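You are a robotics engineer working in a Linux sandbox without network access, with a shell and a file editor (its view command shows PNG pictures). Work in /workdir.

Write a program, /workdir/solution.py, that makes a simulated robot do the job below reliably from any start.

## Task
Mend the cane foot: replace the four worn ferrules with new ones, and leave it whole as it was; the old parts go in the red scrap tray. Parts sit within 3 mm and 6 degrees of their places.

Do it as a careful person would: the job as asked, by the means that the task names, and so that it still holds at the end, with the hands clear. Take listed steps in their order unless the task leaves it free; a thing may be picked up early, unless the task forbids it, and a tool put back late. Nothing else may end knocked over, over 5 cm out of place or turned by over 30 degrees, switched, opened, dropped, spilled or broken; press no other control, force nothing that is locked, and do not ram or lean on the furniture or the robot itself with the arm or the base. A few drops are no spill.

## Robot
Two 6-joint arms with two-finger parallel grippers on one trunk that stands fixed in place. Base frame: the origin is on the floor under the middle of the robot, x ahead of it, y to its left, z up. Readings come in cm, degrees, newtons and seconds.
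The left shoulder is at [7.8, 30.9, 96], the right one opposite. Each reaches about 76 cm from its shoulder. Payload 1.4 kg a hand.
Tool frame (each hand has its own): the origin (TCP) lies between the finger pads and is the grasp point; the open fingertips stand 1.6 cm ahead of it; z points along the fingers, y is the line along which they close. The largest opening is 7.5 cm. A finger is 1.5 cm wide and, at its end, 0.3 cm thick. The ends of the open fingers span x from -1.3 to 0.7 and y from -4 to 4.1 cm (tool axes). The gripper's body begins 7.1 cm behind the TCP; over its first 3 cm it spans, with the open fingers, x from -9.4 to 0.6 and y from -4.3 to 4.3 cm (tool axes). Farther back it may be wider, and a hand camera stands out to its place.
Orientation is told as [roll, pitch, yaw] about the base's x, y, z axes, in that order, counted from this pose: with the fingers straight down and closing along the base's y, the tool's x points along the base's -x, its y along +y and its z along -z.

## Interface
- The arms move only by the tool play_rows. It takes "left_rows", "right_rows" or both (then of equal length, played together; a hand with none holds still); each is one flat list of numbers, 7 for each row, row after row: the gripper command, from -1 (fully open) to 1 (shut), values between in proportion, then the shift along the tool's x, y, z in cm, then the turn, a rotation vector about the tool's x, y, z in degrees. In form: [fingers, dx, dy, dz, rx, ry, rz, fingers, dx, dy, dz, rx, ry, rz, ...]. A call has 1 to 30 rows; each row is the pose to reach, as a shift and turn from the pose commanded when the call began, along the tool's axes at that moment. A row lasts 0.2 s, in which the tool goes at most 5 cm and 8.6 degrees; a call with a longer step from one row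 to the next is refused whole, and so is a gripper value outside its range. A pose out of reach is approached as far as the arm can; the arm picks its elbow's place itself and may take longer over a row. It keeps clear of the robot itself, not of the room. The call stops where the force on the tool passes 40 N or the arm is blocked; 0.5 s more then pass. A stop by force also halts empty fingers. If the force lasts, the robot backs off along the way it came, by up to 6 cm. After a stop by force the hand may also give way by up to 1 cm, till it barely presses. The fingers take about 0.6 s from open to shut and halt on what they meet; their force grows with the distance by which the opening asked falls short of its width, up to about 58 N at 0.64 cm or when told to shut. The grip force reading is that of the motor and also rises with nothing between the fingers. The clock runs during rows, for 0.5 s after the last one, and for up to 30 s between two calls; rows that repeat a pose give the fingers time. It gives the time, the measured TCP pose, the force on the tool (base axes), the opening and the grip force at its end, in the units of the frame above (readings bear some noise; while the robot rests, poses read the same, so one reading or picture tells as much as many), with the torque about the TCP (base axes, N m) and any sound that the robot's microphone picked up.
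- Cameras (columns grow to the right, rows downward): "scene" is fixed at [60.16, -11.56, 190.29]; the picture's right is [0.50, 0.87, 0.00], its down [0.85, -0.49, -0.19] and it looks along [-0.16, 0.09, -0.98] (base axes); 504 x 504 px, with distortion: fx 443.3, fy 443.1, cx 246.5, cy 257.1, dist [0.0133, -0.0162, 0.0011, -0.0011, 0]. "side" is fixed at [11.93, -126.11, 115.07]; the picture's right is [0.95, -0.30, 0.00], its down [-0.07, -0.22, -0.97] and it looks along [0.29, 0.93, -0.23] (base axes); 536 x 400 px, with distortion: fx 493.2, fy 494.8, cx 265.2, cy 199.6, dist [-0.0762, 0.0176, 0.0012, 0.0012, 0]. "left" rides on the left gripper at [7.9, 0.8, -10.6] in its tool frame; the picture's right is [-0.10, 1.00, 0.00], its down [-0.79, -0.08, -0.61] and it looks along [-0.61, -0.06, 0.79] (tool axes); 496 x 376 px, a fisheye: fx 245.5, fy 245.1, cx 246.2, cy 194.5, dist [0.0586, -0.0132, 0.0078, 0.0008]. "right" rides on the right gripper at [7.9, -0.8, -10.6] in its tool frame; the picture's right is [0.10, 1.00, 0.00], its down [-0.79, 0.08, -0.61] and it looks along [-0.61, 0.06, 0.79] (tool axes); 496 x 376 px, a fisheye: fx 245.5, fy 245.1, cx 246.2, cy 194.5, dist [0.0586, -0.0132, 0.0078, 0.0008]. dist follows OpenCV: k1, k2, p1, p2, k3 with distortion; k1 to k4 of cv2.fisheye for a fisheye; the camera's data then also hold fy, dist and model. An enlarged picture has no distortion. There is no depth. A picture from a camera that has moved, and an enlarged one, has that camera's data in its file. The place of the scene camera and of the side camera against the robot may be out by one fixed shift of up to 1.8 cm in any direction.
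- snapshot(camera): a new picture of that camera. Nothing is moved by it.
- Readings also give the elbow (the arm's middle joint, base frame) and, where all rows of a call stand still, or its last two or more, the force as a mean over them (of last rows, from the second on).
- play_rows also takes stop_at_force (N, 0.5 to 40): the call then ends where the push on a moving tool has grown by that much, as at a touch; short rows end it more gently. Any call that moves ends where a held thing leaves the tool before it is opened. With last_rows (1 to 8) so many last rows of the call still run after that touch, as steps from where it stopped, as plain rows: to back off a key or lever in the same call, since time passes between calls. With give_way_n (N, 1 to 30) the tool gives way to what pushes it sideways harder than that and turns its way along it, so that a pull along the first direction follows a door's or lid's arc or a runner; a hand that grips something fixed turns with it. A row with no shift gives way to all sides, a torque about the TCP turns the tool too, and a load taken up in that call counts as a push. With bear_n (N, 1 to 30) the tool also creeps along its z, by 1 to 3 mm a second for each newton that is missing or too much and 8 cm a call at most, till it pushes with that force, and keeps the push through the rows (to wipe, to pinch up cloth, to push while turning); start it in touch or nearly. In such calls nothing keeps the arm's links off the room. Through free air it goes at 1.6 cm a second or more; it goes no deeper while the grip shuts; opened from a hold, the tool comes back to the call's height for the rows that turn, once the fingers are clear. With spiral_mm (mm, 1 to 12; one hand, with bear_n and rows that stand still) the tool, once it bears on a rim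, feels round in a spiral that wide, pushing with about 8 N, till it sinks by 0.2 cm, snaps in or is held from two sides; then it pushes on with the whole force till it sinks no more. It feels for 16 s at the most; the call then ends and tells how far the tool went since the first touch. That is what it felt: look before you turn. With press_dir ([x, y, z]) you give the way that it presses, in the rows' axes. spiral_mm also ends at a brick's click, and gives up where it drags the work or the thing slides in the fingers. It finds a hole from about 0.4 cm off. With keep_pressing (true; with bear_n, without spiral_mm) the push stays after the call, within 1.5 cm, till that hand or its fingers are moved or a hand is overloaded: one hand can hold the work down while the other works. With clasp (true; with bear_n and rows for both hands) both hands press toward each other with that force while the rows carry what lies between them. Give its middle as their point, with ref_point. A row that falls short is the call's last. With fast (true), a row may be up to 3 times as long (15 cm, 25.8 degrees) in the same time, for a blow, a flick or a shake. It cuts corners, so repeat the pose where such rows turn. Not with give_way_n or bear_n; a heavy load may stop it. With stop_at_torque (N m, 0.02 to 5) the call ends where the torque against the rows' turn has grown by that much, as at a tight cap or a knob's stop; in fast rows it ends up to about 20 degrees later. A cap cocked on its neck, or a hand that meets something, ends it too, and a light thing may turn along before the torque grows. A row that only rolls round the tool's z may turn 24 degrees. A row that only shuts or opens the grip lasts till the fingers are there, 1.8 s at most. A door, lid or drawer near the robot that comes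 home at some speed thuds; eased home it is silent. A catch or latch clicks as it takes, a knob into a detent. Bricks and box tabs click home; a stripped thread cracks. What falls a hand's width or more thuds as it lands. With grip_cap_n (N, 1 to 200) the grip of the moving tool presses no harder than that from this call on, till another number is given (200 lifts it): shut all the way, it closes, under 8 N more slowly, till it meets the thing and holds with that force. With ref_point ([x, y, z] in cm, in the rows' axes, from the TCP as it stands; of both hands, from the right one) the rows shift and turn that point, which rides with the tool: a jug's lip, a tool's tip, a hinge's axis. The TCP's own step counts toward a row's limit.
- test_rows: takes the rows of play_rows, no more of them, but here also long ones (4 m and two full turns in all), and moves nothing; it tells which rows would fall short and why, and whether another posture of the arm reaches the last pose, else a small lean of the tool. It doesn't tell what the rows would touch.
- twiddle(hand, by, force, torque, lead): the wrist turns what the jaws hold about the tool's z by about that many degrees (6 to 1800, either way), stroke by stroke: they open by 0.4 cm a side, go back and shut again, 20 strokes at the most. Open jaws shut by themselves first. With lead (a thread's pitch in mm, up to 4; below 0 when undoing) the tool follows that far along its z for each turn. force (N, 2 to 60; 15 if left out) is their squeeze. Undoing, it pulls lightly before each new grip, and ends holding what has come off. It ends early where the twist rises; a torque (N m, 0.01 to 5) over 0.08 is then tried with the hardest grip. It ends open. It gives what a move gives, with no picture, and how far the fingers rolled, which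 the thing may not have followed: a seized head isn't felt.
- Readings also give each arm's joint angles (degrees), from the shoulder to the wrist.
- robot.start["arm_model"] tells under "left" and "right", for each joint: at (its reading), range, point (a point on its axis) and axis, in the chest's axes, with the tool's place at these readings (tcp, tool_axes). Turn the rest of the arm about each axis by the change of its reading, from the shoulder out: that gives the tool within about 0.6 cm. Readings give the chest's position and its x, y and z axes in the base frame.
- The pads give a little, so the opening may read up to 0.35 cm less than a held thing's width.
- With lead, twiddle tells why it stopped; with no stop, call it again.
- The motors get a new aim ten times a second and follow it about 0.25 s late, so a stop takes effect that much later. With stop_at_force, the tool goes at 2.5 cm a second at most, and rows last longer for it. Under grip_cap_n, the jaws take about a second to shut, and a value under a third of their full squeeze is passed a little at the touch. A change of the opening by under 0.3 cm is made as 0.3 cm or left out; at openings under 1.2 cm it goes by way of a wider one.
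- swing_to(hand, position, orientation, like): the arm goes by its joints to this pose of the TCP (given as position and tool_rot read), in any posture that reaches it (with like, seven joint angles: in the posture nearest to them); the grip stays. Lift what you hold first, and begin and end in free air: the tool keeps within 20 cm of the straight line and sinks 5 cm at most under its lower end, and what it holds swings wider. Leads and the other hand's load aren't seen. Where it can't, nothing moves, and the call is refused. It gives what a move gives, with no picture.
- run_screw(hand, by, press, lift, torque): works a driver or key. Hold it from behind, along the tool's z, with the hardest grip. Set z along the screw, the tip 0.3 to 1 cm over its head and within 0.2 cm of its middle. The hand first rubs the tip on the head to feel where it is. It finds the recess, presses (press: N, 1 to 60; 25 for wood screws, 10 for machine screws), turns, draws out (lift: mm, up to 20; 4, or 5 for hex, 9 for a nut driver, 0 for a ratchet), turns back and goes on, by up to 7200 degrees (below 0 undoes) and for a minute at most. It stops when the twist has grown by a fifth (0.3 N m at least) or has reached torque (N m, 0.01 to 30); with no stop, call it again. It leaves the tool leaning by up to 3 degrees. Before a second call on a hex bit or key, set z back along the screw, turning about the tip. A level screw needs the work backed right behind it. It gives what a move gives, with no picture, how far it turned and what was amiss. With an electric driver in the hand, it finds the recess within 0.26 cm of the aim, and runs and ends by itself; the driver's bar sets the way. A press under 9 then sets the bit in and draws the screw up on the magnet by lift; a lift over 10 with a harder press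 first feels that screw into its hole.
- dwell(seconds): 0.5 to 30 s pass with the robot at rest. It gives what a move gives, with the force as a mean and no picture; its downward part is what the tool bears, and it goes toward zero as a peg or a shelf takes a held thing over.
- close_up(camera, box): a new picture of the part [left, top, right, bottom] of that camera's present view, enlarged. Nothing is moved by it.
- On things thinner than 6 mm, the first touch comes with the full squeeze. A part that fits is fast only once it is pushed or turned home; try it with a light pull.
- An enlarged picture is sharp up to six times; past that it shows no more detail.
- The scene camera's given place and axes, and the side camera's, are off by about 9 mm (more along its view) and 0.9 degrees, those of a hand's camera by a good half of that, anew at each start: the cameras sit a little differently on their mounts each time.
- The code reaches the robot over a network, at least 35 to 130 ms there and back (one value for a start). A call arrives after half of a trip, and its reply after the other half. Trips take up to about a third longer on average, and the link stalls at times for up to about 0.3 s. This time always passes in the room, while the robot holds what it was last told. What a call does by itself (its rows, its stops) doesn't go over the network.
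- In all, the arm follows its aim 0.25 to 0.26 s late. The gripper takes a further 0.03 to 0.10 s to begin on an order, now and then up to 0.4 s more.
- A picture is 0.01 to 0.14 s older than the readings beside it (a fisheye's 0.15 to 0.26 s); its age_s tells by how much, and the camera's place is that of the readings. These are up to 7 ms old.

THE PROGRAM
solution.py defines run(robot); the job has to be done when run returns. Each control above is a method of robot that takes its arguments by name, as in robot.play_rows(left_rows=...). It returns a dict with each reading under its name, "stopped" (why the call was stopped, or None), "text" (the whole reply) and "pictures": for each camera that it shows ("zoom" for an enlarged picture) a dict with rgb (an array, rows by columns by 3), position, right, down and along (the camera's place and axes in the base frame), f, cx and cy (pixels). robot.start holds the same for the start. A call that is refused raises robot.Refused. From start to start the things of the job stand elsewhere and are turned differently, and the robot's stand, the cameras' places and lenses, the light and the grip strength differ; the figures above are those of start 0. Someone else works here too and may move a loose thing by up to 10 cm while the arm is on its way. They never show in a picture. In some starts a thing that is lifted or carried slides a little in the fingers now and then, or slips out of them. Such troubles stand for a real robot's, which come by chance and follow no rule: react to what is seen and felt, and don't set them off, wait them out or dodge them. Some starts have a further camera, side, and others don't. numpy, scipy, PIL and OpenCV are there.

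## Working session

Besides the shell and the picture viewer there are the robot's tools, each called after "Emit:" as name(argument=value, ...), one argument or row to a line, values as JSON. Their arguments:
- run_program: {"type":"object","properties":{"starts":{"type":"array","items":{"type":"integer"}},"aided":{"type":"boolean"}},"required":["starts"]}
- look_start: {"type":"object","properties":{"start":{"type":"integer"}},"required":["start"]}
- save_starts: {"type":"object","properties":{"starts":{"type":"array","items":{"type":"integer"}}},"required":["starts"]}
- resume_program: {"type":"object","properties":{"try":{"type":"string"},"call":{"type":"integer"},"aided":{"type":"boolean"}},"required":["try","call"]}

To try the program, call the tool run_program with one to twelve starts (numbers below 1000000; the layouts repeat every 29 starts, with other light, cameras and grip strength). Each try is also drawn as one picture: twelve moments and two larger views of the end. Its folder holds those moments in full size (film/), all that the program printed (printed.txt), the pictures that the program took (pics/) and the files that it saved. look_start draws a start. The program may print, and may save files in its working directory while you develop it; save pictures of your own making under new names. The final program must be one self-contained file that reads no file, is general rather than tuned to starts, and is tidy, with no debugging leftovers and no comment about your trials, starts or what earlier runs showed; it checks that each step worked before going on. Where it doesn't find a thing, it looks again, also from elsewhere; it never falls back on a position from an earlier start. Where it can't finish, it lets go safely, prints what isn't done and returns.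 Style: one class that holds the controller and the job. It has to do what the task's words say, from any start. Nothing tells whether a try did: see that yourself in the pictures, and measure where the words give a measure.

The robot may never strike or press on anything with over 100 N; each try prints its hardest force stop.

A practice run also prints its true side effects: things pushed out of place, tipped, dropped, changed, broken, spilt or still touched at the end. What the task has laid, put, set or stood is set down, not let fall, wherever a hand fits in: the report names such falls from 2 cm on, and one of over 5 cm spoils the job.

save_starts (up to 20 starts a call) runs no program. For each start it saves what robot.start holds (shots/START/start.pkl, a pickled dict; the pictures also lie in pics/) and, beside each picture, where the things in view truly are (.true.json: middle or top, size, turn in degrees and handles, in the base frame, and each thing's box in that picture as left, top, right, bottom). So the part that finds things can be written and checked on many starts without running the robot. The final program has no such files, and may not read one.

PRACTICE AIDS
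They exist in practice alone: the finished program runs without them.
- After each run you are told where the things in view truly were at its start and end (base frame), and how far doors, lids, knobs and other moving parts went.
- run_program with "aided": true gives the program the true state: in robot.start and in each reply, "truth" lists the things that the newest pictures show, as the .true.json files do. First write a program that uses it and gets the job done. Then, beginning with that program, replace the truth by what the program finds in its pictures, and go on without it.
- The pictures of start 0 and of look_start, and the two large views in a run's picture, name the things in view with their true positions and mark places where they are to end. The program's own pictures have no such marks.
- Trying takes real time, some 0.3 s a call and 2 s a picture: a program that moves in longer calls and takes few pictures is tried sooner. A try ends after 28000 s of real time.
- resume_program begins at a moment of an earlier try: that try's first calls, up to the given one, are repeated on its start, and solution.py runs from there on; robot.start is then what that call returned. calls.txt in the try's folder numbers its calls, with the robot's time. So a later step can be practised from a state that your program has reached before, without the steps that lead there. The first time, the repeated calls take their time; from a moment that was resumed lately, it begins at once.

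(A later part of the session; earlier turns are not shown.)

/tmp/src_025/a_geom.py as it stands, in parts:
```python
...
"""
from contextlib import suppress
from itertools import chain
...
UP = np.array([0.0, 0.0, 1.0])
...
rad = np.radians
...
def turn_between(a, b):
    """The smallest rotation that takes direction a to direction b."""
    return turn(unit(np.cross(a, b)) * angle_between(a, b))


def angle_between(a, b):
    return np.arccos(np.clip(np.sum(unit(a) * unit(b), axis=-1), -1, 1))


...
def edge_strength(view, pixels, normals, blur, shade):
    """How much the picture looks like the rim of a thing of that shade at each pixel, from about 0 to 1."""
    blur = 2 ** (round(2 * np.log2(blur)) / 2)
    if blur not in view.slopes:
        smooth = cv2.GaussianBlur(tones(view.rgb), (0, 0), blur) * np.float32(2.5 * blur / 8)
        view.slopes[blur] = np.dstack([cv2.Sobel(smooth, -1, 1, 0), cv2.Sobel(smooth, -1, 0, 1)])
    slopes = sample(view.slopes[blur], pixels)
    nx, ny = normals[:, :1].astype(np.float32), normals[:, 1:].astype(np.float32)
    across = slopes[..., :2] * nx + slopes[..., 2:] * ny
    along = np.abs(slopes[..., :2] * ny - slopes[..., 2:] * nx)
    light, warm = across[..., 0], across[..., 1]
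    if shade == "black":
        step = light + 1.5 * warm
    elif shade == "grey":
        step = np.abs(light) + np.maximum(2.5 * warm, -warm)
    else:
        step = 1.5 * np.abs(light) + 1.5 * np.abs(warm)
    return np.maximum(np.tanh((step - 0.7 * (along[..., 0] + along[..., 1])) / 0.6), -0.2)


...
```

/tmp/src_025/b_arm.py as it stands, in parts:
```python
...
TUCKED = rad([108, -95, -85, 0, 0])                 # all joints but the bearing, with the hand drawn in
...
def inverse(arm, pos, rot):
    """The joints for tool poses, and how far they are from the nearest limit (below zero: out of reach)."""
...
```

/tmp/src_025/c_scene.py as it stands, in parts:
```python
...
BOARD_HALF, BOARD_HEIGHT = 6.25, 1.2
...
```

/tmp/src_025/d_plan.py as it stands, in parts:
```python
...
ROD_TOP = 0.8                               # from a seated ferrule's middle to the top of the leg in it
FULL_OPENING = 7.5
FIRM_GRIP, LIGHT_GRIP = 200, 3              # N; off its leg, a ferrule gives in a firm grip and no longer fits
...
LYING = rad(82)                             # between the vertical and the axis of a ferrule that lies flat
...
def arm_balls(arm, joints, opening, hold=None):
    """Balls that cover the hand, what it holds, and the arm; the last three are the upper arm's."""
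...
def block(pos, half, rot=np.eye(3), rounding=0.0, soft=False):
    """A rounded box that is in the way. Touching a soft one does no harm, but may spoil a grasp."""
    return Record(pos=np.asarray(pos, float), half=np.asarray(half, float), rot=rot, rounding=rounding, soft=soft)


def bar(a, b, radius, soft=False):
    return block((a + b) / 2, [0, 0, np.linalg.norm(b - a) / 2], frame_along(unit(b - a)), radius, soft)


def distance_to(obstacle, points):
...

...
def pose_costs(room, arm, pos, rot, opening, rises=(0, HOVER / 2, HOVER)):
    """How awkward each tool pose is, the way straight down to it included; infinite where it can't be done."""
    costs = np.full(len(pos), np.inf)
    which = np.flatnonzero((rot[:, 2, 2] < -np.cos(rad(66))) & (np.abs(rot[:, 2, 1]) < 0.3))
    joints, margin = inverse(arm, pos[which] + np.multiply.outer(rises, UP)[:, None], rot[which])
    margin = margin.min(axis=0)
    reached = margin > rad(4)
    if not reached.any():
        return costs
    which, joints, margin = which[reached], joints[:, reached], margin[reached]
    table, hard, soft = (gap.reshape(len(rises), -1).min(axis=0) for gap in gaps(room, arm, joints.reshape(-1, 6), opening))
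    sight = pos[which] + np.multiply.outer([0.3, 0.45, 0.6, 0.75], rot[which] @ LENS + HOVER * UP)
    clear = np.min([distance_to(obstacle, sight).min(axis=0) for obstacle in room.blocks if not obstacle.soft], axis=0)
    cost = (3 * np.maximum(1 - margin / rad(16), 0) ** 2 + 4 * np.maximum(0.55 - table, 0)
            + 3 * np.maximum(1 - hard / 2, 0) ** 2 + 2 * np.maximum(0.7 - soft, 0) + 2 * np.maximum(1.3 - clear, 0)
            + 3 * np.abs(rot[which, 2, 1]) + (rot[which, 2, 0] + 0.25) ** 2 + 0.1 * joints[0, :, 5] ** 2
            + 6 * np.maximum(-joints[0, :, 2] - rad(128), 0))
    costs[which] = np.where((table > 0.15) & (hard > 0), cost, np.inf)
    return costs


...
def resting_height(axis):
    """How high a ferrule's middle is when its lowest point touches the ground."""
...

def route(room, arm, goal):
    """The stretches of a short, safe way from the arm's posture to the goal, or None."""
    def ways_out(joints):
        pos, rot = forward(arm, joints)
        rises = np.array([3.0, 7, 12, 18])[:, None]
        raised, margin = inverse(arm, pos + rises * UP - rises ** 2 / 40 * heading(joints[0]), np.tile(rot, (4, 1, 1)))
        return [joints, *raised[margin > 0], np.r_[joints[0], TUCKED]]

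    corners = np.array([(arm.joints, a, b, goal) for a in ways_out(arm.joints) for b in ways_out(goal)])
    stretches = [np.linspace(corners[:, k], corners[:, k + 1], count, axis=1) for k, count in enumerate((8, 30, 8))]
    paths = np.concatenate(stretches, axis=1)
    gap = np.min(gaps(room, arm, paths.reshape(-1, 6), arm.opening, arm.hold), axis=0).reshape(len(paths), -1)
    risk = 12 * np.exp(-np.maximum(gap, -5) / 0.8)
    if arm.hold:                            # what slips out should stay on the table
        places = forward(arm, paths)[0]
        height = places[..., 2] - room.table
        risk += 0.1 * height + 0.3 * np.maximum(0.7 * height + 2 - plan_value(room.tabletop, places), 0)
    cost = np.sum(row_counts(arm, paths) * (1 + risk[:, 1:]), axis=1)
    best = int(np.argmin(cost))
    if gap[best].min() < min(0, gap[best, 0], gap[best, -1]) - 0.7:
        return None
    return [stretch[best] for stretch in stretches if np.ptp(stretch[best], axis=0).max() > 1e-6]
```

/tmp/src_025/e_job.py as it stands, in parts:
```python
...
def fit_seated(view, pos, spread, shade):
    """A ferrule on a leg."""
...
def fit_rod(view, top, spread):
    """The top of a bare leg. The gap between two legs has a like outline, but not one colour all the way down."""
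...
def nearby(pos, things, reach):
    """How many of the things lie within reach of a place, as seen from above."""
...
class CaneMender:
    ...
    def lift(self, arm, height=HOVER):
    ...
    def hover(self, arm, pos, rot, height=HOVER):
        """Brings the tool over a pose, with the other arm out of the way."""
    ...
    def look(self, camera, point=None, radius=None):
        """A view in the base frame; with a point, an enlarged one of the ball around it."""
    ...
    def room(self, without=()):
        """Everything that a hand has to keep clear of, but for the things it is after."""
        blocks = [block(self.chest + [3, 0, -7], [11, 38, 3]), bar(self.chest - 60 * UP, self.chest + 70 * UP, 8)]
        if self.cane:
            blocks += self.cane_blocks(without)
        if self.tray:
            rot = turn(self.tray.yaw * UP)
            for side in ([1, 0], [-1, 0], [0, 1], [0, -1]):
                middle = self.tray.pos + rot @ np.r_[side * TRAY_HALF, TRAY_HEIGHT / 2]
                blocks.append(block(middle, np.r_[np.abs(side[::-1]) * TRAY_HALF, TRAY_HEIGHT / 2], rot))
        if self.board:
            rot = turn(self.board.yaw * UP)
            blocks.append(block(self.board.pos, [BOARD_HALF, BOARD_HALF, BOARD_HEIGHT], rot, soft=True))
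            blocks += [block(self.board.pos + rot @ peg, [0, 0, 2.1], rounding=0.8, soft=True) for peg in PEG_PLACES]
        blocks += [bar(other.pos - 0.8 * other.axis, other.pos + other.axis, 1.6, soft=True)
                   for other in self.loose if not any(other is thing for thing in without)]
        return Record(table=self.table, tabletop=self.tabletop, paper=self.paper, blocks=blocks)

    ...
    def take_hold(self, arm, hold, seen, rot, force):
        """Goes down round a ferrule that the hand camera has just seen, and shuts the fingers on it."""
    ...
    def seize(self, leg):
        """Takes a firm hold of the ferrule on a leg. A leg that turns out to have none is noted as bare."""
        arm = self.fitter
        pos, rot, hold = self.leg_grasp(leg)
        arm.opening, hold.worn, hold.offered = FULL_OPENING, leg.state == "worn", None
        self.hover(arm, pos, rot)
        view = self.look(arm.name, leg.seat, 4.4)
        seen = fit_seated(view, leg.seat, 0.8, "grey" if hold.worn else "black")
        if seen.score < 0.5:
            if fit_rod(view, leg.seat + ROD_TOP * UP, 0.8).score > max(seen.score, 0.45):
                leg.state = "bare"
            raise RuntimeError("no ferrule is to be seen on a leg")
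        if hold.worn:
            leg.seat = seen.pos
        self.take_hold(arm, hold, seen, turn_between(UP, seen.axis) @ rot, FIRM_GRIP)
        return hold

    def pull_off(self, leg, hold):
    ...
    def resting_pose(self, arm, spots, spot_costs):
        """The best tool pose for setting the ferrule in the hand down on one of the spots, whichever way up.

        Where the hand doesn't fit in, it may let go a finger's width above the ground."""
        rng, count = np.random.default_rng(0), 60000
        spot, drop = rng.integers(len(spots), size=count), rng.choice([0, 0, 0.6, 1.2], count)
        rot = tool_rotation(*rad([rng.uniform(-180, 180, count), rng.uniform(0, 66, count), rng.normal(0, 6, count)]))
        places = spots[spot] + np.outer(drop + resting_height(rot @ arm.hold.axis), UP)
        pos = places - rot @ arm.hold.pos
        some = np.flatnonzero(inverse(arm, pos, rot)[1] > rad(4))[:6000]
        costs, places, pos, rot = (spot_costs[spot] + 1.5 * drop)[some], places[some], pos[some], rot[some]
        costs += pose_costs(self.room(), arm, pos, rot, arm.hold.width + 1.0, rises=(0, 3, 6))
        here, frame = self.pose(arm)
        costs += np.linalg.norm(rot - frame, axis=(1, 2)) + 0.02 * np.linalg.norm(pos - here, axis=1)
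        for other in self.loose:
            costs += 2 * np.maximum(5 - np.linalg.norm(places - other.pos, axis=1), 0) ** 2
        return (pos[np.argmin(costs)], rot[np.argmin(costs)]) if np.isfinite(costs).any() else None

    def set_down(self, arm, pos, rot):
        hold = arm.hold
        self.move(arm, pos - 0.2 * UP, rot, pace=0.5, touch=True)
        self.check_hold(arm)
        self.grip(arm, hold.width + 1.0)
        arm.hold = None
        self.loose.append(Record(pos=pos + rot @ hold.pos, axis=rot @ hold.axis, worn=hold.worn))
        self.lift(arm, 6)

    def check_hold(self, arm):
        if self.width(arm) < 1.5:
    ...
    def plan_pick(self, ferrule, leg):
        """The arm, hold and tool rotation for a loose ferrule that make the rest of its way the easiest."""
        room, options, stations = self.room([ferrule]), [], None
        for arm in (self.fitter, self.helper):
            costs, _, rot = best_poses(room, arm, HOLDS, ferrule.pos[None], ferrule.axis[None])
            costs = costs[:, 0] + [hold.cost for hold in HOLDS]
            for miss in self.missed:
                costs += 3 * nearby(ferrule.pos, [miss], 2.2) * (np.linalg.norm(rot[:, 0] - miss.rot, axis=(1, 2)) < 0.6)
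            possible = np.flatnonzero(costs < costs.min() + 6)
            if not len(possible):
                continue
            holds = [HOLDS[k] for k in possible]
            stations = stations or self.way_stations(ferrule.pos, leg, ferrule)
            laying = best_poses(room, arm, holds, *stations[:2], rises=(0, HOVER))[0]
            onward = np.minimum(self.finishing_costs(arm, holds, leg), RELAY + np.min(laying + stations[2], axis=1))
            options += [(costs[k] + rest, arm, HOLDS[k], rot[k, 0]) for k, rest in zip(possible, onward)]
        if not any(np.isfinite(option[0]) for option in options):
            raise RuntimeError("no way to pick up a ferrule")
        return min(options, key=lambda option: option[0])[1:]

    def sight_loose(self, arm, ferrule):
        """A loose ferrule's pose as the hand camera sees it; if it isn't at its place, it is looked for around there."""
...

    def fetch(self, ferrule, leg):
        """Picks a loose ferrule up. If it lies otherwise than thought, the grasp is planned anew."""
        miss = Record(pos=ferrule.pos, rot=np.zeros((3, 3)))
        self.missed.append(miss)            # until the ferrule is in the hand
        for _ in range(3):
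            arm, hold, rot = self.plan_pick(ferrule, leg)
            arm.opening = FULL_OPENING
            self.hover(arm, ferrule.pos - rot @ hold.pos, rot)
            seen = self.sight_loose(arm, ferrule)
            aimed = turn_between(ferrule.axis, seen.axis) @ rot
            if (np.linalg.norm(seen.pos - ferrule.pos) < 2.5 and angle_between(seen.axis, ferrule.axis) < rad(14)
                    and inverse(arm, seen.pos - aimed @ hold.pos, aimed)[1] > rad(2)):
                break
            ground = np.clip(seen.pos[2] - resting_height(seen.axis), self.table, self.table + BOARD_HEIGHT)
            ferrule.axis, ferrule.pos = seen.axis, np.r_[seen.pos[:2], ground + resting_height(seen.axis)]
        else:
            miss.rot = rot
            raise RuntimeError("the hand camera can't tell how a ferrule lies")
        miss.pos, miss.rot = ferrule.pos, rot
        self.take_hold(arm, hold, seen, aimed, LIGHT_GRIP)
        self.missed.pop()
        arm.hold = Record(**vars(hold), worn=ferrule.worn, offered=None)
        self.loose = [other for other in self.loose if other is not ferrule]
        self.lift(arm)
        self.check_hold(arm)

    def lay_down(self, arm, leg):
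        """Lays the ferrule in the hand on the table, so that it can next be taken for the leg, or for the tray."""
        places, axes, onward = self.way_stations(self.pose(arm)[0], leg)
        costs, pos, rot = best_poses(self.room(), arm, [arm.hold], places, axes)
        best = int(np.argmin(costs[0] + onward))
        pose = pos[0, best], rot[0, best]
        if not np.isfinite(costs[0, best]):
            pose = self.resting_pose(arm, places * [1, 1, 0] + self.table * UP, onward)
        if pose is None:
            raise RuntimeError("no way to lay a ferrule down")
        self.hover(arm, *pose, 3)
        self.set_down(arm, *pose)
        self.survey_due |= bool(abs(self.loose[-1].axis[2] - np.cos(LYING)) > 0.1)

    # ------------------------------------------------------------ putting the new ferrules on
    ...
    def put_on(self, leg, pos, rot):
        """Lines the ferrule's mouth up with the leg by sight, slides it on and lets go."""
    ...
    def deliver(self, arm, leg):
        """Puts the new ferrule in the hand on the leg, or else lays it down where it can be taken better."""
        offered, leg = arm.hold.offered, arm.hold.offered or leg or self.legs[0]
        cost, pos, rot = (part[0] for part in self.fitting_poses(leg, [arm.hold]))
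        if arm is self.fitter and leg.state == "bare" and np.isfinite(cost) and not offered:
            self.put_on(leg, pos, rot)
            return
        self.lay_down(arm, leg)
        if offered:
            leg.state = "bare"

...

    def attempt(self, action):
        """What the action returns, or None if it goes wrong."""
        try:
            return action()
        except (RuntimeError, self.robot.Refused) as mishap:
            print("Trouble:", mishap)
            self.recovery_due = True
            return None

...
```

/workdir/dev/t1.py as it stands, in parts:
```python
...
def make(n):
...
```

```bash
cd /workdir && python - <<'EOF'
import re
def sub(path, old, new, count=1):
    s = open(path).read()
    assert s.count(old) == count, (path, old, s.count(old))
    open(path, 'w').write(s.replace(old, new))

sub('src/a_geom.py', "step = light + 1.5 * warm\n", "step = light + 1.5 * np.maximum(warm, -0.1)\n")
sub('src/a_geom.py', "from contextlib import suppress", "from contextlib import contextmanager, suppress")

sub('src/d_plan.py', """    costs[which] = np.where((table > 0.15)""", """    for miss in room.missed:                # what has gone wrong once is next tried another way
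        cost += 2 * ((np.linalg.norm(pos[which] - miss.pos, axis=1) < 4)
                     & (np.linalg.norm(rot[which] - miss.rot, axis=(1, 2)) < 0.6))
    costs[which] = np.where((table > 0.15)""")
sub('src/d_plan.py', '''def route(room, arm, goal):''', '''def stays_put(axis):
    """Whether a ferrule that is let go with this axis stays as it is: standing, or lying flat."""
    return (np.abs(axis[..., 2]) > np.cos(rad(18))) | (np.abs(axis[..., 2] - np.cos(LYING)) < 0.1)


def route(room, arm, goal):''')

p = 'src/e_job.py'
sub(p, """            for miss in self.missed:
                costs += 3 * nearby(ferrule.pos, [miss], 2.2) * (np.linalg.norm(rot[:, 0] - miss.rot, axis=(1, 2)) < 0.6)
""", "")
sub(p, "paper=self.paper, blocks=blocks)", "paper=self.paper, blocks=blocks, missed=self.missed)")
sub(p, """        costs += np.linalg.norm(rot - frame, axis=(1, 2)) + 0.02 * np.linalg.norm(pos - here, axis=1)
        for other in self.loose:
            costs += 2 * np.maximum(5 - np.linalg.norm(places - other.pos, axis=1), 0) ** 2
""", """        costs += np.linalg.norm(rot - frame, axis=(1, 2)) + 0.02 * np.linalg.norm(pos - here, axis=1)
        costs += ~stays_put(rot @ arm.hold.axis)
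        for other in self.loose:
            apart = np.linalg.norm((places - other.pos)[:, :2], axis=1)
            costs += np.where(apart > 3.8, 2 * np.maximum(5 - apart, 0) ** 2, np.inf)
""")
sub(p, """        self.lift(arm, 6)

    def check_hold""", """        self.survey_due |= not stays_put(self.loose[-1].axis)
        self.lift(arm, 6)

    def check_hold""")
sub(p, """        self.survey_due |= bool(abs(self.loose[-1].axis[2] - np.cos(LYING)) > 0.1)
""", "")
EOF
grep -n "missed\|misses" src/e_job.py
```

```text
113:        self.missed = []                    # where a hand has reached for a ferrule in vain, and how it was turned
389:        things = [ferrule for ferrule in loose if self.misses(ferrule) < 2] + [arm.hold for arm in self.arms if arm.hold]
395:    def misses(self, ferrule):
396:        return nearby(ferrule.pos, self.missed, 2.2)
455:        return Record(table=self.table, tabletop=self.tabletop, paper=self.paper, blocks=blocks, missed=self.missed)
650:        self.missed.append(miss)            # until the ferrule is in the hand
667:        self.missed.pop()
788:            return np.linalg.norm(ferrule.pos - self.cane.pos) + 50 * self.misses(ferrule)
791:        strays = [each for each in self.loose if each.worn and not self.in_tray(each) and self.misses(each) < 3]
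```

```bash
cd /workdir && python - <<'EOF'
def sub(path, old, new, count=1):
    s = open(path).read()
    assert s.count(old) == count, (path, old, s.count(old))
    open(path, 'w').write(s.replace(old, new))
p = 'src/e_job.py'
sub(p, """        self.missed = []                    # where a hand has reached for a ferrule in vain, and how it was turned
""", """        self.missed = []                    # where a hand has worked in vain, and how it was turned
""")
sub(p, """        self.hover(arm, pos, rot)
        view = self.look(arm.name, leg.seat, 4.4)
        seen = fit_seated(view, leg.seat, 0.8, "grey" if hold.worn else "black")
        if seen.score < 0.5:
            if fit_rod(view, leg.seat + ROD_TOP * UP, 0.8).score > max(seen.score, 0.45):
                leg.state = "bare"
            raise RuntimeError("no ferrule is to be seen on a leg")
        if hold.worn:
            leg.seat = seen.pos
        self.take_hold(arm, hold, seen, turn_between(UP, seen.axis) @ rot, FIRM_GRIP)
        return hold
""", """        with self.trying(pos, rot):
            self.hover(arm, pos, rot)
            view = self.look(arm.name, leg.seat, 4.4)
            seen = fit_seated(view, leg.seat, 0.8, "grey" if hold.worn else "black")
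            if seen.score < 0.5:
                if fit_rod(view, leg.seat + ROD_TOP * UP, 0.8).score > max(seen.score, 0.45):
                    leg.state = "bare"
                raise RuntimeError("no ferrule is to be seen on a leg")
            if hold.worn:
                leg.seat = seen.pos
            self.take_hold(arm, hold, seen, turn_between(UP, seen.axis) @ rot, FIRM_GRIP)
        return hold
""")
old = open(p).read()
a = old.index("        miss = Record(pos=ferrule.pos, rot=np.zeros((3, 3)))")
b = old.index("        arm.hold = Record(**vars(hold), worn=ferrule.worn")
new = '''        with self.trying(ferrule.pos, np.zeros((3, 3))):
            arm, hold, rot, seen = self.approach(ferrule, leg)
        with self.trying(ferrule.pos, rot):
            if seen is None:
                raise RuntimeError("the hand camera can't tell how a ferrule lies")
            self.take_hold(arm, hold, seen, turn_between(ferrule.axis, seen.axis) @ rot, LIGHT_GRIP)
'''
s = old[:a] + new + old[b:]
s = s.replace('''    def fetch(self, ferrule, leg):
        """Picks a loose ferrule up. If it lies otherwise than thought, the grasp is planned anew."""
''', '''    def approach(self, ferrule, leg):
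        """Brings a hand over a loose ferrule. If that lies otherwise than thought, the grasp is planned anew.

        Gives the arm, the hold, the tool's rotation and the ferrule as last seen (None if no two looks agree)."""
        for _ in range(3):
            arm, hold, rot = self.plan_pick(ferrule, leg)
            arm.opening = FULL_OPENING
            self.hover(arm, ferrule.pos - rot @ hold.pos, rot)
            seen = self.sight_loose(arm, ferrule)
            aimed = turn_between(ferrule.axis, seen.axis) @ rot
            if (np.linalg.norm(seen.pos - ferrule.pos) < 2.5 and angle_between(seen.axis, ferrule.axis) < rad(14)
                    and inverse(arm, seen.pos - aimed @ hold.pos, aimed)[1] > rad(2)):
                return arm, hold, rot, seen
            ground = np.clip(seen.pos[2] - resting_height(seen.axis), self.table, self.table + BOARD_HEIGHT)
            ferrule.axis, ferrule.pos = seen.axis, np.r_[seen.pos[:2], ground + resting_height(seen.axis)]
        return arm, hold, rot, None

    def fetch(self, ferrule, leg):
        """Picks a loose ferrule up."""
''')
open(p, 'w').write(s)
sub(p, """            self.put_on(leg, pos, rot)
            return
""", """            with self.trying(pos, rot):
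                self.put_on(leg, pos, rot)
            return
""")
sub(p, '''    def attempt(self, action):''', '''    @contextmanager
    def trying(self, pos, rot):
        """Notes a place, and the tool's rotation at it, as missed if the enclosed steps go wrong."""
        self.missed.append(Record(pos=pos, rot=rot))
        yield
        self.missed.pop()

    def attempt(self, action):''')
EOF
cat > /tmp/t_chest.py <<'EOF'
import sys; sys.path.insert(0,'dev')
from t1 import *
j=make(4)
chest=j.room().blocks[0]
for arm in j.arms:
    for b in (45,30,15,0,-20,-40):
        q=np.r_[np.sign(arm.base[1])*rad(b),TUCKED]
        c,r=arm_balls(arm,q[None],7.5)
        print(arm.name,b,(distance_to(chest,c[0,:-3])-r[:-3]).min().round(1))
    c,r=arm_balls(arm,arm.joints[None],7.5);print('start',(distance_to(chest,c[0,:-3])-r[:-3]).min().round(1))
EOF
python /tmp/t_chest.py; grep -l "near the robot" runs/*/trace.txt; cat dev/jt.py
```

```text
left 45 14.1
left 30 13.9
left 15 14.8
left 0 16.2
left -20 14.1
left -40 10.7
start 16.5
right 45 14.1
right 30 13.9
right 15 14.8
right 0 16.2
right -20 14.1
right -40 10.7
start 15.6
runs/025_start15/trace.txt
import sys; sys.path.insert(0,'/workdir/dev')
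from lg import *
np.set_printoptions(suppress=True,precision=1,linewidth=220,sign=' ')
run=sys.argv[1];a,b=map(int,sys.argv[2:4])
start=pickle.load(open(f'/workdir/shots/{int(run.split("start")[1])%29}/start.pkl','rb'))
L=pickle.load(open(f'/workdir/runs/{run}/log.pkl','rb'))
print(np.degrees(arm_geometry(start,'right').limits))
for e in L:
    if e[0]=='play' and a<=e[1]<=b:
        h=e[2];r=e[5];arm=arm_geometry(start,h)
        print(e[1],h[0],r['t'],len(e[3]),'aim',np.degrees(e[3][-1]),forward(arm,e[3][-1])[0],'got',np.degrees(e[4]),r[h+'_position'],r[h+'_joint angles'])
```

```bash
cd /workdir && python - <<'EOF'
def sub(path, old, new, count=1):
    s = open(path).read()
    assert s.count(old) == count, (path, old, s.count(old))
    open(path, 'w').write(s.replace(old, new))
p = 'src/e_job.py'
sub(p, """        blocks = [block(self.chest + [3, 0, -7], [11, 38, 3]), bar(self.chest - 60 * UP, self.chest + 70 * UP, 8)]
""", """        beam = self.chest + [3, 0, -7], [11, 38, 3]
        blocks = [block(*beam), block(*beam, rounding=2.8, soft=True), bar(self.chest - 60 * UP, self.chest + 70 * UP, 8)]
""")
EOF
python dev/build.py dbg && (python dev/mock.py 4 & python dev/mock.py 15; wait); for n in 4 15; do grep -E "^(pull_off|scrap|fetch|lay_down|put_on|press_home|survey|Trouble|Done|Not done|END)" /tmp/mock_$n.txt | cut -d' ' -f1 | tr '\n' ' '; echo; done
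```

```text
4 fitted 4 scrap 4 t 323 wall 55 relays 2 gap (-0.01, 'cane', 268) [] [] Done: four new ferrules are fitted, and the worn ones are in the scrap tray.
15 fitted 4 scrap 4 t 376 wall 85 relays 3 gap (0.08, 'cane', 252) ['rim 0.29', 'rim 0.22', 'rim 0.22', 'rim 0.21', 'rim 0.57', 'rim 0.54', 'rim 0.44', 'rim 0.30'] [] Done: four new ferrules are fitted, and the worn ones are in the scrap tray.
pull_off scrap pull_off scrap pull_off scrap pull_off scrap survey fetch lay_down fetch put_on press_home fetch lay_down fetch put_on press_home fetch put_on press_home fetch put_on press_home survey Done: END 
pull_off scrap pull_off scrap survey pull_off scrap lay_down pull_off scrap lay_down survey fetch scrap survey fetch scrap survey fetch put_on press_home fetch put_on press_home fetch lay_down fetch put_on press_home fetch put_on press_home survey Done: END 
```

Emit:
run_program(
  starts=[44,33,43,54,57,45,47,29,30,31,41,50],
  aided=false,
)

```text
start 44: the program ran to its end; ended at 1103 s after 849 calls; force stops 0; side effects: quad worn on the floor; quad worn on the floor; quad worn was dropped, not set down; quad worn was dropped, not set down; picture: runs/026_start44/film.png
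truly, at the start (base frame, cm): new ferrule middle [29.6, 39.7, 75.4], turned 131.0 degrees; new ferrule middle [13.0, 64.7, 75.4], turned 92.0 degrees; new ferrule middle [36.7, 22.4, 75.4], turned -140.0 degrees; new ferrule middle [26.6, 25.9, 75.4], turned -136.0 degrees; worn ferrule middle [40.3, 12.7, 84.4], turned -45.0 degrees; worn ferrule middle [48.8, 21.2, 84.4], turned -45.0 degrees; worn ferrule middle [52.3, 0.7, 84.4], turned -45.0 degrees; worn ferrule middle [60.8, 9.2, 84.4], turned -45.0 degrees; red scrap tray top [68.9, -1.1, 74.4], turned -45.0 degrees; peg board middle [12.7, 50.9, 75.3], turned -45.0 degrees; scrap tray middle [68.9, -1.1, 75.7], turned -45.0 degrees; cane leaflet middle [61.2, 51.7, 87.3], turned -25.0 degrees
truly, at the end (base frame, cm): new ferrule middle [48.8, 21.2, 84.4], turned 179.0 degrees; new ferrule middle [52.3, 0.7, 84.4], turned 178.0 degrees; new ferrule middle [40.3, 12.7, 84.4], turned 103.0 degrees; new ferrule middle [26.6, 25.9, 75.4], turned -136.0 degrees; worn ferrule middle [149.1, -9.5, 1.4], turned -20.0 degrees; worn ferrule middle [-16.4, 31.0, 2.0], turned 147.0 degrees; worn ferrule middle [65.8, 0.5, 76.4], turned -2.0 degrees; worn ferrule middle [61.9, -3.5, 75.8], turned -87.0 degrees; red scrap tray top [68.9, -1.1, 74.4], turned -45.0 degrees; peg board middle [12.7, 50.9, 75.3], turned -45.0 degrees; cane leaflet middle [61.2, 51.7, 87.3], turned -25.0 degrees
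): the arm was b; Trouble: no way to pick up a ferrule; Trouble: a ferrule is not where it was seen; Trouble: no way to pick up a ferrule; Trouble: a ferrule is not where it was seen; Trouble: the left arm was stopped in row 28 (left hand): the arm was b; Traceback (most recent call last):;     if _t() > 1100: raise TimeoutError("development cap"); TimeoutError: development cap; END calls 849 t 1103 cpu 430 wall 2917

start 33: the program ran to its end; ended at 505 s after 272 calls; force stops 0; side effects: none; picture: runs/026_start33/film.png
truly, at the start (base frame, cm): new ferrule middle [8.9, 57.0, 76.0], turned 89.0 degrees; new ferrule middle [23.6, 62.5, 75.4], turned -174.0 degrees; new ferrule middle [22.0, 45.8, 75.4], turned -53.0 degrees; new ferrule middle [28.9, 29.8, 75.4], turned -102.0 degrees; worn ferrule middle [40.3, 19.8, 84.4], turned -45.0 degrees; worn ferrule middle [48.8, 28.3, 84.4], turned -45.0 degrees; worn ferrule middle [52.3, 7.8, 84.4], turned -45.0 degrees; worn ferrule middle [60.8, 16.3, 84.4], turned -45.0 degrees; red scrap tray top [56.1, 31.7, 74.4], turned -115.0 degrees; peg board middle [15.0, 52.3, 75.3], turned -41.0 degrees; scrap tray middle [56.1, 31.7, 75.7], turned -115.0 degrees
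truly, at the end (base frame, cm): new ferrule middle [52.3, 7.8, 84.4], turned 95.0 degrees; new ferrule middle [48.8, 28.3, 84.4], turned -144.0 degrees; new ferrule middle [40.3, 19.8, 84.4], turned 159.0 degrees; new ferrule middle [60.8, 16.3, 84.4], turned 161.0 degrees; worn ferrule middle [62.0, 27.3, 76.4], turned -67.0 degrees; worn ferrule middle [54.5, 33.8, 76.4], turned -47.0 degrees; worn ferrule middle [51.2, 38.9, 76.4], turned -51.0 degrees; worn ferrule middle [59.2, 31.9, 76.4], turned -38.0 degrees; red scrap tray top [56.1, 31.8, 74.4], turned -115.0 degrees
Trouble: the left hand shut on 0.0 cm, which is no ferrule; Trouble: the left hand doesn't get over a ferrule; END calls 272 t 503 cpu 61 wall 1467

start 43: the program ran to its end; ended at 501 s after 244 calls; force stops 0; side effects: none; picture: runs/026_start43/film.png
truly, at the start (base frame, cm): new ferrule middle [47.8, 7.5, 75.4], turned -103.0 degrees; new ferrule middle [61.6, 36.4, 75.4], turned 140.0 degrees; new ferrule middle [45.8, 2.0, 75.4], turned -75.0 degrees; new ferrule middle [44.3, 20.2, 75.4], turned 70.0 degrees; worn ferrule middle [42.5, -14.5, 84.4], turned -90.0 degrees; worn ferrule middle [54.5, -14.5, 84.4], turned -90.0 degrees; worn ferrule middle [42.5, -31.5, 84.4], turned -90.0 degrees; worn ferrule middle [54.5, -31.5, 84.4], turned -90.0 degrees; red scrap tray top [53.0, -44.5, 74.4], turned -90.0 degrees; peg board middle [50.0, 32.0, 75.3], turned -90.0 degrees; scrap tray middle [53.0, -44.5, 75.7], turned -90.0 degrees
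truly, at the end (base frame, cm): new ferrule middle [42.5, -14.5, 84.4], turned -170.0 degrees; new ferrule middle [54.5, -14.5, 84.4], turned -171.0 degrees; new ferrule middle [42.5, -31.5, 84.4], turned 170.0 degrees; new ferrule middle [54.5, -31.5, 84.4], turned 162.0 degrees; worn ferrule middle [47.0, -42.0, 76.4], turned -92.0 degrees; worn ferrule middle [57.1, -43.9, 76.4], turned -86.0 degrees; worn ferrule middle [52.1, -43.2, 76.4], turned -94.0 degrees; worn ferrule middle [48.0, -46.0, 76.4], turned -90.0 degrees; red scrap tray top [53.1, -44.8, 74.4], turned -89.0 degrees; peg board middle [50.0, 32.0, 75.3], turned -90.0 degrees; scrap tray middle [53.1, -44.8, 75.7], turned -89.0 degrees
Trouble: the right hand doesn't get over a ferrule; END calls 244 t 501 cpu 49 wall 1329

start 54: the program ran to its end; ended at 603 s after 300 calls; force stops 0; side effects: none; picture: runs/026_start54/film.png
truly, at the start (base frame, cm): new ferrule middle [44.5, 29.1, 75.4], turned 66.0 degrees; new ferrule middle [52.7, 17.9, 75.4], turned 176.0 degrees; new ferrule middle [43.3, 48.8, 75.4], turned -161.0 degrees; new ferrule middle [53.5, 9.3, 75.4], turned -130.0 degrees; worn ferrule middle [42.5, -9.5, 84.4], turned -90.0 degrees; worn ferrule middle [54.5, -9.5, 84.4], turned -90.0 degrees; worn ferrule middle [42.5, -26.5, 84.4], turned -90.0 degrees; worn ferrule middle [54.5, -26.5, 84.4], turned -90.0 degrees; red scrap tray top [53.0, -39.5, 74.4], turned -90.0 degrees; scrap tray middle [53.0, -39.5, 75.7], turned -90.0 degrees; peg board middle [55.3, 30.9, 75.3], turned -118.0 degrees
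truly, at the end (base frame, cm): new ferrule middle [54.5, -26.5, 84.4], turned 158.0 degrees; new ferrule middle [42.5, -9.5, 84.4], turned -122.0 degrees; new ferrule middle [54.5, -9.5, 84.4], turned -159.0 degrees; new ferrule middle [42.5, -26.5, 84.4], turned 174.0 degrees; worn ferrule middle [45.4, -41.9, 76.4], turned -92.0 degrees; worn ferrule middle [54.4, -40.8, 76.4], turned -96.0 degrees; worn ferrule middle [47.9, -36.5, 76.4], turned -98.0 degrees; worn ferrule middle [58.4, -38.0, 76.4], turned -92.0 degrees; red scrap tray top [53.0, -39.5, 74.4], turned -90.0 degrees; scrap tray middle [53.0, -39.5, 75.7], turned -90.0 degrees
Trouble: a ferrule has shifted in the fingers; END calls 300 t 602 cpu 59 wall 1529

start 57: the program ran to its end; ended at 466 s after 229 calls; force stops 0; side effects: none; picture: runs/026_start57/film.png
truly, at the start (base frame, cm): new ferrule middle [48.4, -22.3, 75.4], turned -72.0 degrees; new ferrule middle [50.4, -7.6, 75.4], turned -175.0 degrees; new ferrule middle [36.8, -17.5, 75.4], turned -85.0 degrees; new ferrule middle [58.4, 18.4, 75.4], turned 49.0 degrees; worn ferrule middle [37.5, -39.5, 84.4], turned -90.0 degrees; worn ferrule middle [49.5, -39.5, 84.4], turned -90.0 degrees; worn ferrule middle [37.5, -56.5, 84.4], turned -90.0 degrees; worn ferrule middle [49.5, -56.5, 84.4], turned -90.0 degrees; red scrap tray top [48.0, -69.5, 74.4], turned -90.0 degrees; peg board middle [47.7, 5.5, 75.3], turned -106.0 degrees
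truly, at the end (base frame, cm): new ferrule middle [37.5, -39.5, 84.4], turned -139.0 degrees; new ferrule middle [49.5, -39.5, 84.4], turned 176.0 degrees; new ferrule middle [37.5, -56.5, 84.4], turned 150.0 degrees; new ferrule middle [49.5, -56.5, 84.4], turned -27.0 degrees; worn ferrule middle [52.7, -71.3, 76.4], turned -80.0 degrees; worn ferrule middle [51.1, -65.7, 76.7], turned -86.0 degrees; worn ferrule middle [45.9, -65.5, 76.4], turned -84.0 degrees; worn ferrule middle [46.2, -71.1, 76.4], turned -94.0 degrees; red scrap tray top [49.5, -70.6, 74.4], turned -90.0 degrees
Trouble: something holds the right arm back; Not done: 0 new ferrules are not fitted, 1 worn ones not scrapped.; END calls 229 t 465 cpu 53 wall 1292

start 45: the program ran to its end; ended at 512 s after 241 calls; force stops 0; side effects: none; picture: runs/026_start45/film.png
truly, at the start (base frame, cm): new ferrule middle [51.2, 14.6, 75.4], turned 64.0 degrees; new ferrule middle [41.2, 18.4, 75.4], turned -106.0 degrees; new ferrule middle [54.5, 17.8, 75.4], turned 130.0 degrees; new ferrule middle [48.6, 31.1, 76.6], turned 115.0 degrees; worn ferrule middle [42.5, -9.5, 84.4], turned -90.0 degrees; worn ferrule middle [54.5, -9.5, 84.4], turned -90.0 degrees; worn ferrule middle [42.5, -26.5, 84.4], turned -90.0 degrees; worn ferrule middle [54.5, -26.5, 84.4], turned -90.0 degrees; red scrap tray top [61.0, -33.1, 74.4], turned -79.0 degrees; peg board middle [54.5, 31.4, 75.3], turned -73.0 degrees
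truly, at the end (base frame, cm): new ferrule middle [42.5, -26.5, 84.4], turned -120.0 degrees; new ferrule middle [54.5, -26.5, 84.4], turned 153.0 degrees; new ferrule middle [42.5, -9.5, 84.4], turned 27.0 degrees; new ferrule middle [54.5, -9.5, 84.4], turned -169.0 degrees; worn ferrule middle [55.5, -31.3, 76.4], turned -42.0 degrees; worn ferrule middle [65.4, -32.7, 76.4], turned -93.0 degrees; worn ferrule middle [61.1, -33.6, 76.4], turned -95.0 degrees; worn ferrule middle [56.0, -35.6, 76.4], turned -85.0 degrees; red scrap tray top [61.1, -33.1, 74.4], turned -79.0 degrees; peg board middle [54.5, 31.4, 75.3], turned -73.0 degrees
END calls 241 t 511 cpu 51 wall 1439

start 47: the program ran to its end; ended at 563 s after 283 calls; force stops 0; side effects: none; picture: runs/026_start47/film.png
truly, at the start (base frame, cm): new ferrule middle [55.3, 14.6, 75.4], turned 133.0 degrees; new ferrule middle [61.9, 33.2, 75.4], turned -164.0 degrees; new ferrule middle [53.1, 18.0, 76.0], turned -104.0 degrees; new ferrule middle [42.7, 41.3, 75.4], turned -139.0 degrees; worn ferrule middle [42.5, -14.5, 84.4], turned -90.0 degrees; worn ferrule middle [54.5, -14.5, 84.4], turned -90.0 degrees; worn ferrule middle [42.5, -31.5, 84.4], turned -90.0 degrees; worn ferrule middle [54.5, -31.5, 84.4], turned -90.0 degrees; red scrap tray top [56.2, -40.2, 74.4], turned 35.0 degrees; peg board middle [49.6, 27.8, 75.3], turned -98.0 degrees
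truly, at the end (base frame, cm): new ferrule middle [42.5, -31.5, 84.4], turned 117.0 degrees; new ferrule middle [54.5, -31.5, 84.4], turned -114.0 degrees; new ferrule middle [42.5, -14.5, 84.4], turned -172.0 degrees; new ferrule middle [54.5, -14.5, 84.4], turned 175.0 degrees; worn ferrule middle [50.1, -36.6, 76.4], turned -69.0 degrees; worn ferrule middle [57.5, -47.0, 76.4], turned -84.0 degrees; worn ferrule middle [60.1, -40.3, 76.4], turned -85.0 degrees; worn ferrule middle [52.7, -41.2, 76.4], turned -90.0 degrees; red scrap tray top [56.2, -40.2, 74.4], turned 35.0 degrees; peg board middle [49.6, 27.8, 75.3], turned -98.0 degrees; scrap tray middle [56.2, -40.2, 75.7], turned 35.0 degrees
Trouble: the ferrule in the hand is not to be seen; END calls 283 t 562 cpu 69 wall 1460

start 29: the program ran to its end; ended at 478 s after 232 calls; force stops 0; side effects: none; picture: runs/026_start29/film.png
truly, at the start (base frame, cm): new ferrule middle [47.9, 19.8, 75.4], turned 174.0 degrees; new ferrule middle [51.4, 45.6, 75.4], turned 38.0 degrees; new ferrule middle [41.2, 43.3, 75.4], turned 124.0 degrees; new ferrule middle [60.8, -2.0, 75.4], turned -102.0 degrees; worn ferrule middle [42.5, -14.5, 84.4], turned -90.0 degrees; worn ferrule middle [54.5, -14.5, 84.4], turned -90.0 degrees; worn ferrule middle [42.5, -31.5, 84.4], turned -90.0 degrees; worn ferrule middle [54.5, -31.5, 84.4], turned -90.0 degrees; red scrap tray top [53.0, -44.5, 74.4], turned -90.0 degrees; peg board middle [48.9, 34.3, 75.3], turned -91.0 degrees
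truly, at the end (base frame, cm): new ferrule middle [42.5, -14.5, 84.4], turned 153.0 degrees; new ferrule middle [54.5, -14.5, 84.4], turned -100.0 degrees; new ferrule middle [54.5, -31.5, 84.4], turned 156.0 degrees; new ferrule middle [42.5, -31.5, 84.4], turned 159.0 degrees; worn ferrule middle [58.8, -46.7, 76.4], turned -93.0 degrees; worn ferrule middle [48.0, -47.3, 76.4], turned -94.0 degrees; worn ferrule middle [54.3, -42.2, 76.4], turned -90.0 degrees; worn ferrule middle [47.8, -42.0, 76.4], turned -91.0 degrees; red scrap tray top [53.0, -44.5, 74.4], turned -90.0 degrees; peg board middle [48.9, 34.3, 75.3], turned -91.0 degrees; scrap tray middle [53.0, -44.5, 75.7], turned -90.0 degrees
END calls 232 t 476 cpu 46 wall 1259

start 30: the program ran to its end; ended at 552 s after 256 calls; force stops 0; side effects: none; picture: runs/026_start30/film.png
truly, at the start (base frame, cm): new ferrule middle [42.3, 17.0, 75.4], turned -179.0 degrees; new ferrule middle [44.5, 47.8, 76.1], turned 104.0 degrees; new ferrule middle [51.6, 19.8, 75.4], turned -137.0 degrees; new ferrule middle [53.4, 54.0, 75.4], turned 108.0 degrees; worn ferrule middle [42.5, -4.5, 84.4], turned -90.0 degrees; worn ferrule middle [54.5, -4.5, 84.4], turned -90.0 degrees; worn ferrule middle [42.5, -21.5, 84.4], turned -90.0 degrees; worn ferrule middle [54.5, -21.5, 84.4], turned -90.0 degrees; red scrap tray top [58.4, -27.1, 74.4], turned -76.0 degrees; peg board middle [52.4, 42.8, 75.3], turned -71.0 degrees; scrap tray middle [58.4, -27.1, 75.7], turned -76.0 degrees
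truly, at the end (base frame, cm): new ferrule middle [42.5, -21.5, 84.4], turned -160.0 degrees; new ferrule middle [54.5, -21.5, 84.4], turned -136.0 degrees; new ferrule middle [42.5, -4.5, 84.4], turned -157.0 degrees; new ferrule middle [54.5, -4.5, 84.4], turned 150.0 degrees; worn ferrule middle [50.4, -24.0, 76.4], turned -92.0 degrees; worn ferrule middle [62.0, -27.2, 76.4], turned -87.0 degrees; worn ferrule middle [51.6, -29.3, 76.4], turned -85.0 degrees; worn ferrule middle [56.8, -29.1, 76.4], turned -92.0 degrees; red scrap tray top [58.6, -26.9, 74.4], turned -77.0 degrees; peg board middle [52.4, 42.8, 75.3], turned -71.0 degrees
END calls 256 t 551 cpu 60 wall 1425

start 31: the program ran to its end; ended at 501 s after 246 calls; force stops 0; side effects: none; picture: runs/026_start31/film.png
truly, at the start (base frame, cm): new ferrule middle [49.9, 21.8, 75.4], turned -118.0 degrees; new ferrule middle [44.4, 21.5, 75.4], turned 133.0 degrees; new ferrule middle [45.6, 43.8, 75.4], turned 39.0 degrees; new ferrule middle [54.9, 5.7, 75.4], turned -139.0 degrees; worn ferrule middle [42.5, -14.5, 84.4], turned -90.0 degrees; worn ferrule middle [54.5, -14.5, 84.4], turned -90.0 degrees; worn ferrule middle [42.5, -31.5, 84.4], turned -90.0 degrees; worn ferrule middle [54.5, -31.5, 84.4], turned -90.0 degrees; red scrap tray top [55.7, -40.3, 74.4], turned 102.0 degrees; peg board middle [50.0, 32.0, 75.3], turned -90.0 degrees; scrap tray middle [55.7, -40.3, 75.7], turned 102.0 degrees
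truly, at the end (base frame, cm): new ferrule middle [54.5, -31.5, 84.4], turned 113.0 degrees; new ferrule middle [42.5, -14.5, 84.4], turned -170.0 degrees; new ferrule middle [54.5, -14.5, 84.4], turned -177.0 degrees; new ferrule middle [42.5, -31.5, 84.4], turned 138.0 degrees; worn ferrule middle [62.3, -35.9, 76.4], turned -105.0 degrees; worn ferrule middle [51.2, -44.1, 76.4], turned -86.0 degrees; worn ferrule middle [49.7, -39.1, 76.4], turned -86.0 degrees; worn ferrule middle [59.0, -40.4, 76.4], turned -91.0 degrees; red scrap tray top [55.8, -40.3, 74.4], turned 102.0 degrees; peg board middle [50.0, 32.0, 75.3], turned -90.0 degrees; scrap tray middle [55.8, -40.3, 75.7], turned 102.0 degrees
END calls 246 t 498 cpu 50 wall 1437

start 41: the program ran to its end; ended at 554 s after 271 calls; force stops 0; side effects: none; picture: runs/026_start41/film.png
truly, at the start (base frame, cm): new ferrule middle [47.0, 4.4, 75.4], turned -73.0 degrees; new ferrule middle [63.8, 3.3, 75.4], turned -136.0 degrees; new ferrule middle [46.1, 23.8, 76.0], turned -128.0 degrees; new ferrule middle [44.4, 44.6, 75.4], turned 148.0 degrees; worn ferrule middle [42.5, -14.5, 84.4], turned -90.0 degrees; worn ferrule middle [54.5, -14.5, 84.4], turned -90.0 degrees; worn ferrule middle [42.5, -31.5, 84.4], turned -90.0 degrees; worn ferrule middle [54.5, -31.5, 84.4], turned -90.0 degrees; red scrap tray top [57.9, -40.0, 74.4], turned -114.0 degrees; peg board middle [53.5, 29.1, 75.3], turned -59.0 degrees
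truly, at the end (base frame, cm): new ferrule middle [42.5, -31.5, 84.4], turned 171.0 degrees; new ferrule middle [42.5, -14.5, 84.4], turned -132.0 degrees; new ferrule middle [54.5, -31.5, 84.4], turned 147.0 degrees; new ferrule middle [54.5, -14.5, 84.4], turned 117.0 degrees; worn ferrule middle [54.2, -36.3, 76.4], turned -45.0 degrees; worn ferrule middle [61.2, -39.8, 76.4], turned -97.0 degrees; worn ferrule middle [51.1, -40.7, 76.4], turned -100.0 degrees; worn ferrule middle [56.1, -42.0, 76.4], turned -94.0 degrees; red scrap tray top [57.9, -40.0, 74.4], turned -114.0 degrees; peg board middle [53.5, 29.1, 75.3], turned -59.0 degrees; scrap tray middle [57.9, -40.0, 75.7], turned -114.0 degrees
Trouble: the left arm was stopped in row 4 (left hand): the held thing; END calls 271 t 551 cpu 63 wall 1423

start 50: the program ran to its end; ended at 565 s after 283 calls; force stops 0; side effects: none; picture: runs/026_start50/film.png
truly, at the start (base frame, cm): new ferrule middle [55.5, 26.8, 75.4], turned -30.0 degrees; new ferrule middle [42.8, 30.0, 75.4], turned -151.0 degrees; new ferrule middle [48.1, 16.2, 75.4], turned -169.0 degrees; new ferrule middle [43.3, 53.7, 75.4], turned 38.0 degrees; worn ferrule middle [37.5, -4.5, 84.4], turned -90.0 degrees; worn ferrule middle [49.5, -4.5, 84.4], turned -90.0 degrees; worn ferrule middle [37.5, -21.5, 84.4], turned -90.0 degrees; worn ferrule middle [49.5, -21.5, 84.4], turned -90.0 degrees; red scrap tray top [48.9, -30.7, 74.4], turned 23.0 degrees; peg board middle [45.0, 42.0, 75.3], turned -90.0 degrees; scrap tray middle [48.9, -30.7, 75.7], turned 23.0 degrees
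truly, at the end (base frame, cm): new ferrule middle [37.5, -4.5, 84.4], turned -118.0 degrees; new ferrule middle [49.5, -21.5, 84.4], turned -87.0 degrees; new ferrule middle [37.5, -21.5, 84.4], turned 172.0 degrees; new ferrule middle [49.5, -4.5, 84.4], turned -110.0 degrees; worn ferrule middle [47.6, -24.8, 76.4], turned -74.0 degrees; worn ferrule middle [52.4, -30.3, 76.4], turned -91.0 degrees; worn ferrule middle [43.4, -28.6, 76.4], turned -88.0 degrees; worn ferrule middle [48.5, -33.2, 76.4], turned -90.0 degrees; red scrap tray top [49.0, -30.7, 74.4], turned 23.0 degrees; peg board middle [45.0, 42.0, 75.3], turned -90.0 degrees; scrap tray middle [49.0, -30.7, 75.7], turned 23.0 degrees
Trouble: a new ferrule doesn't hold on its leg; END calls 283 t 562 cpu 66 wall 1563
```

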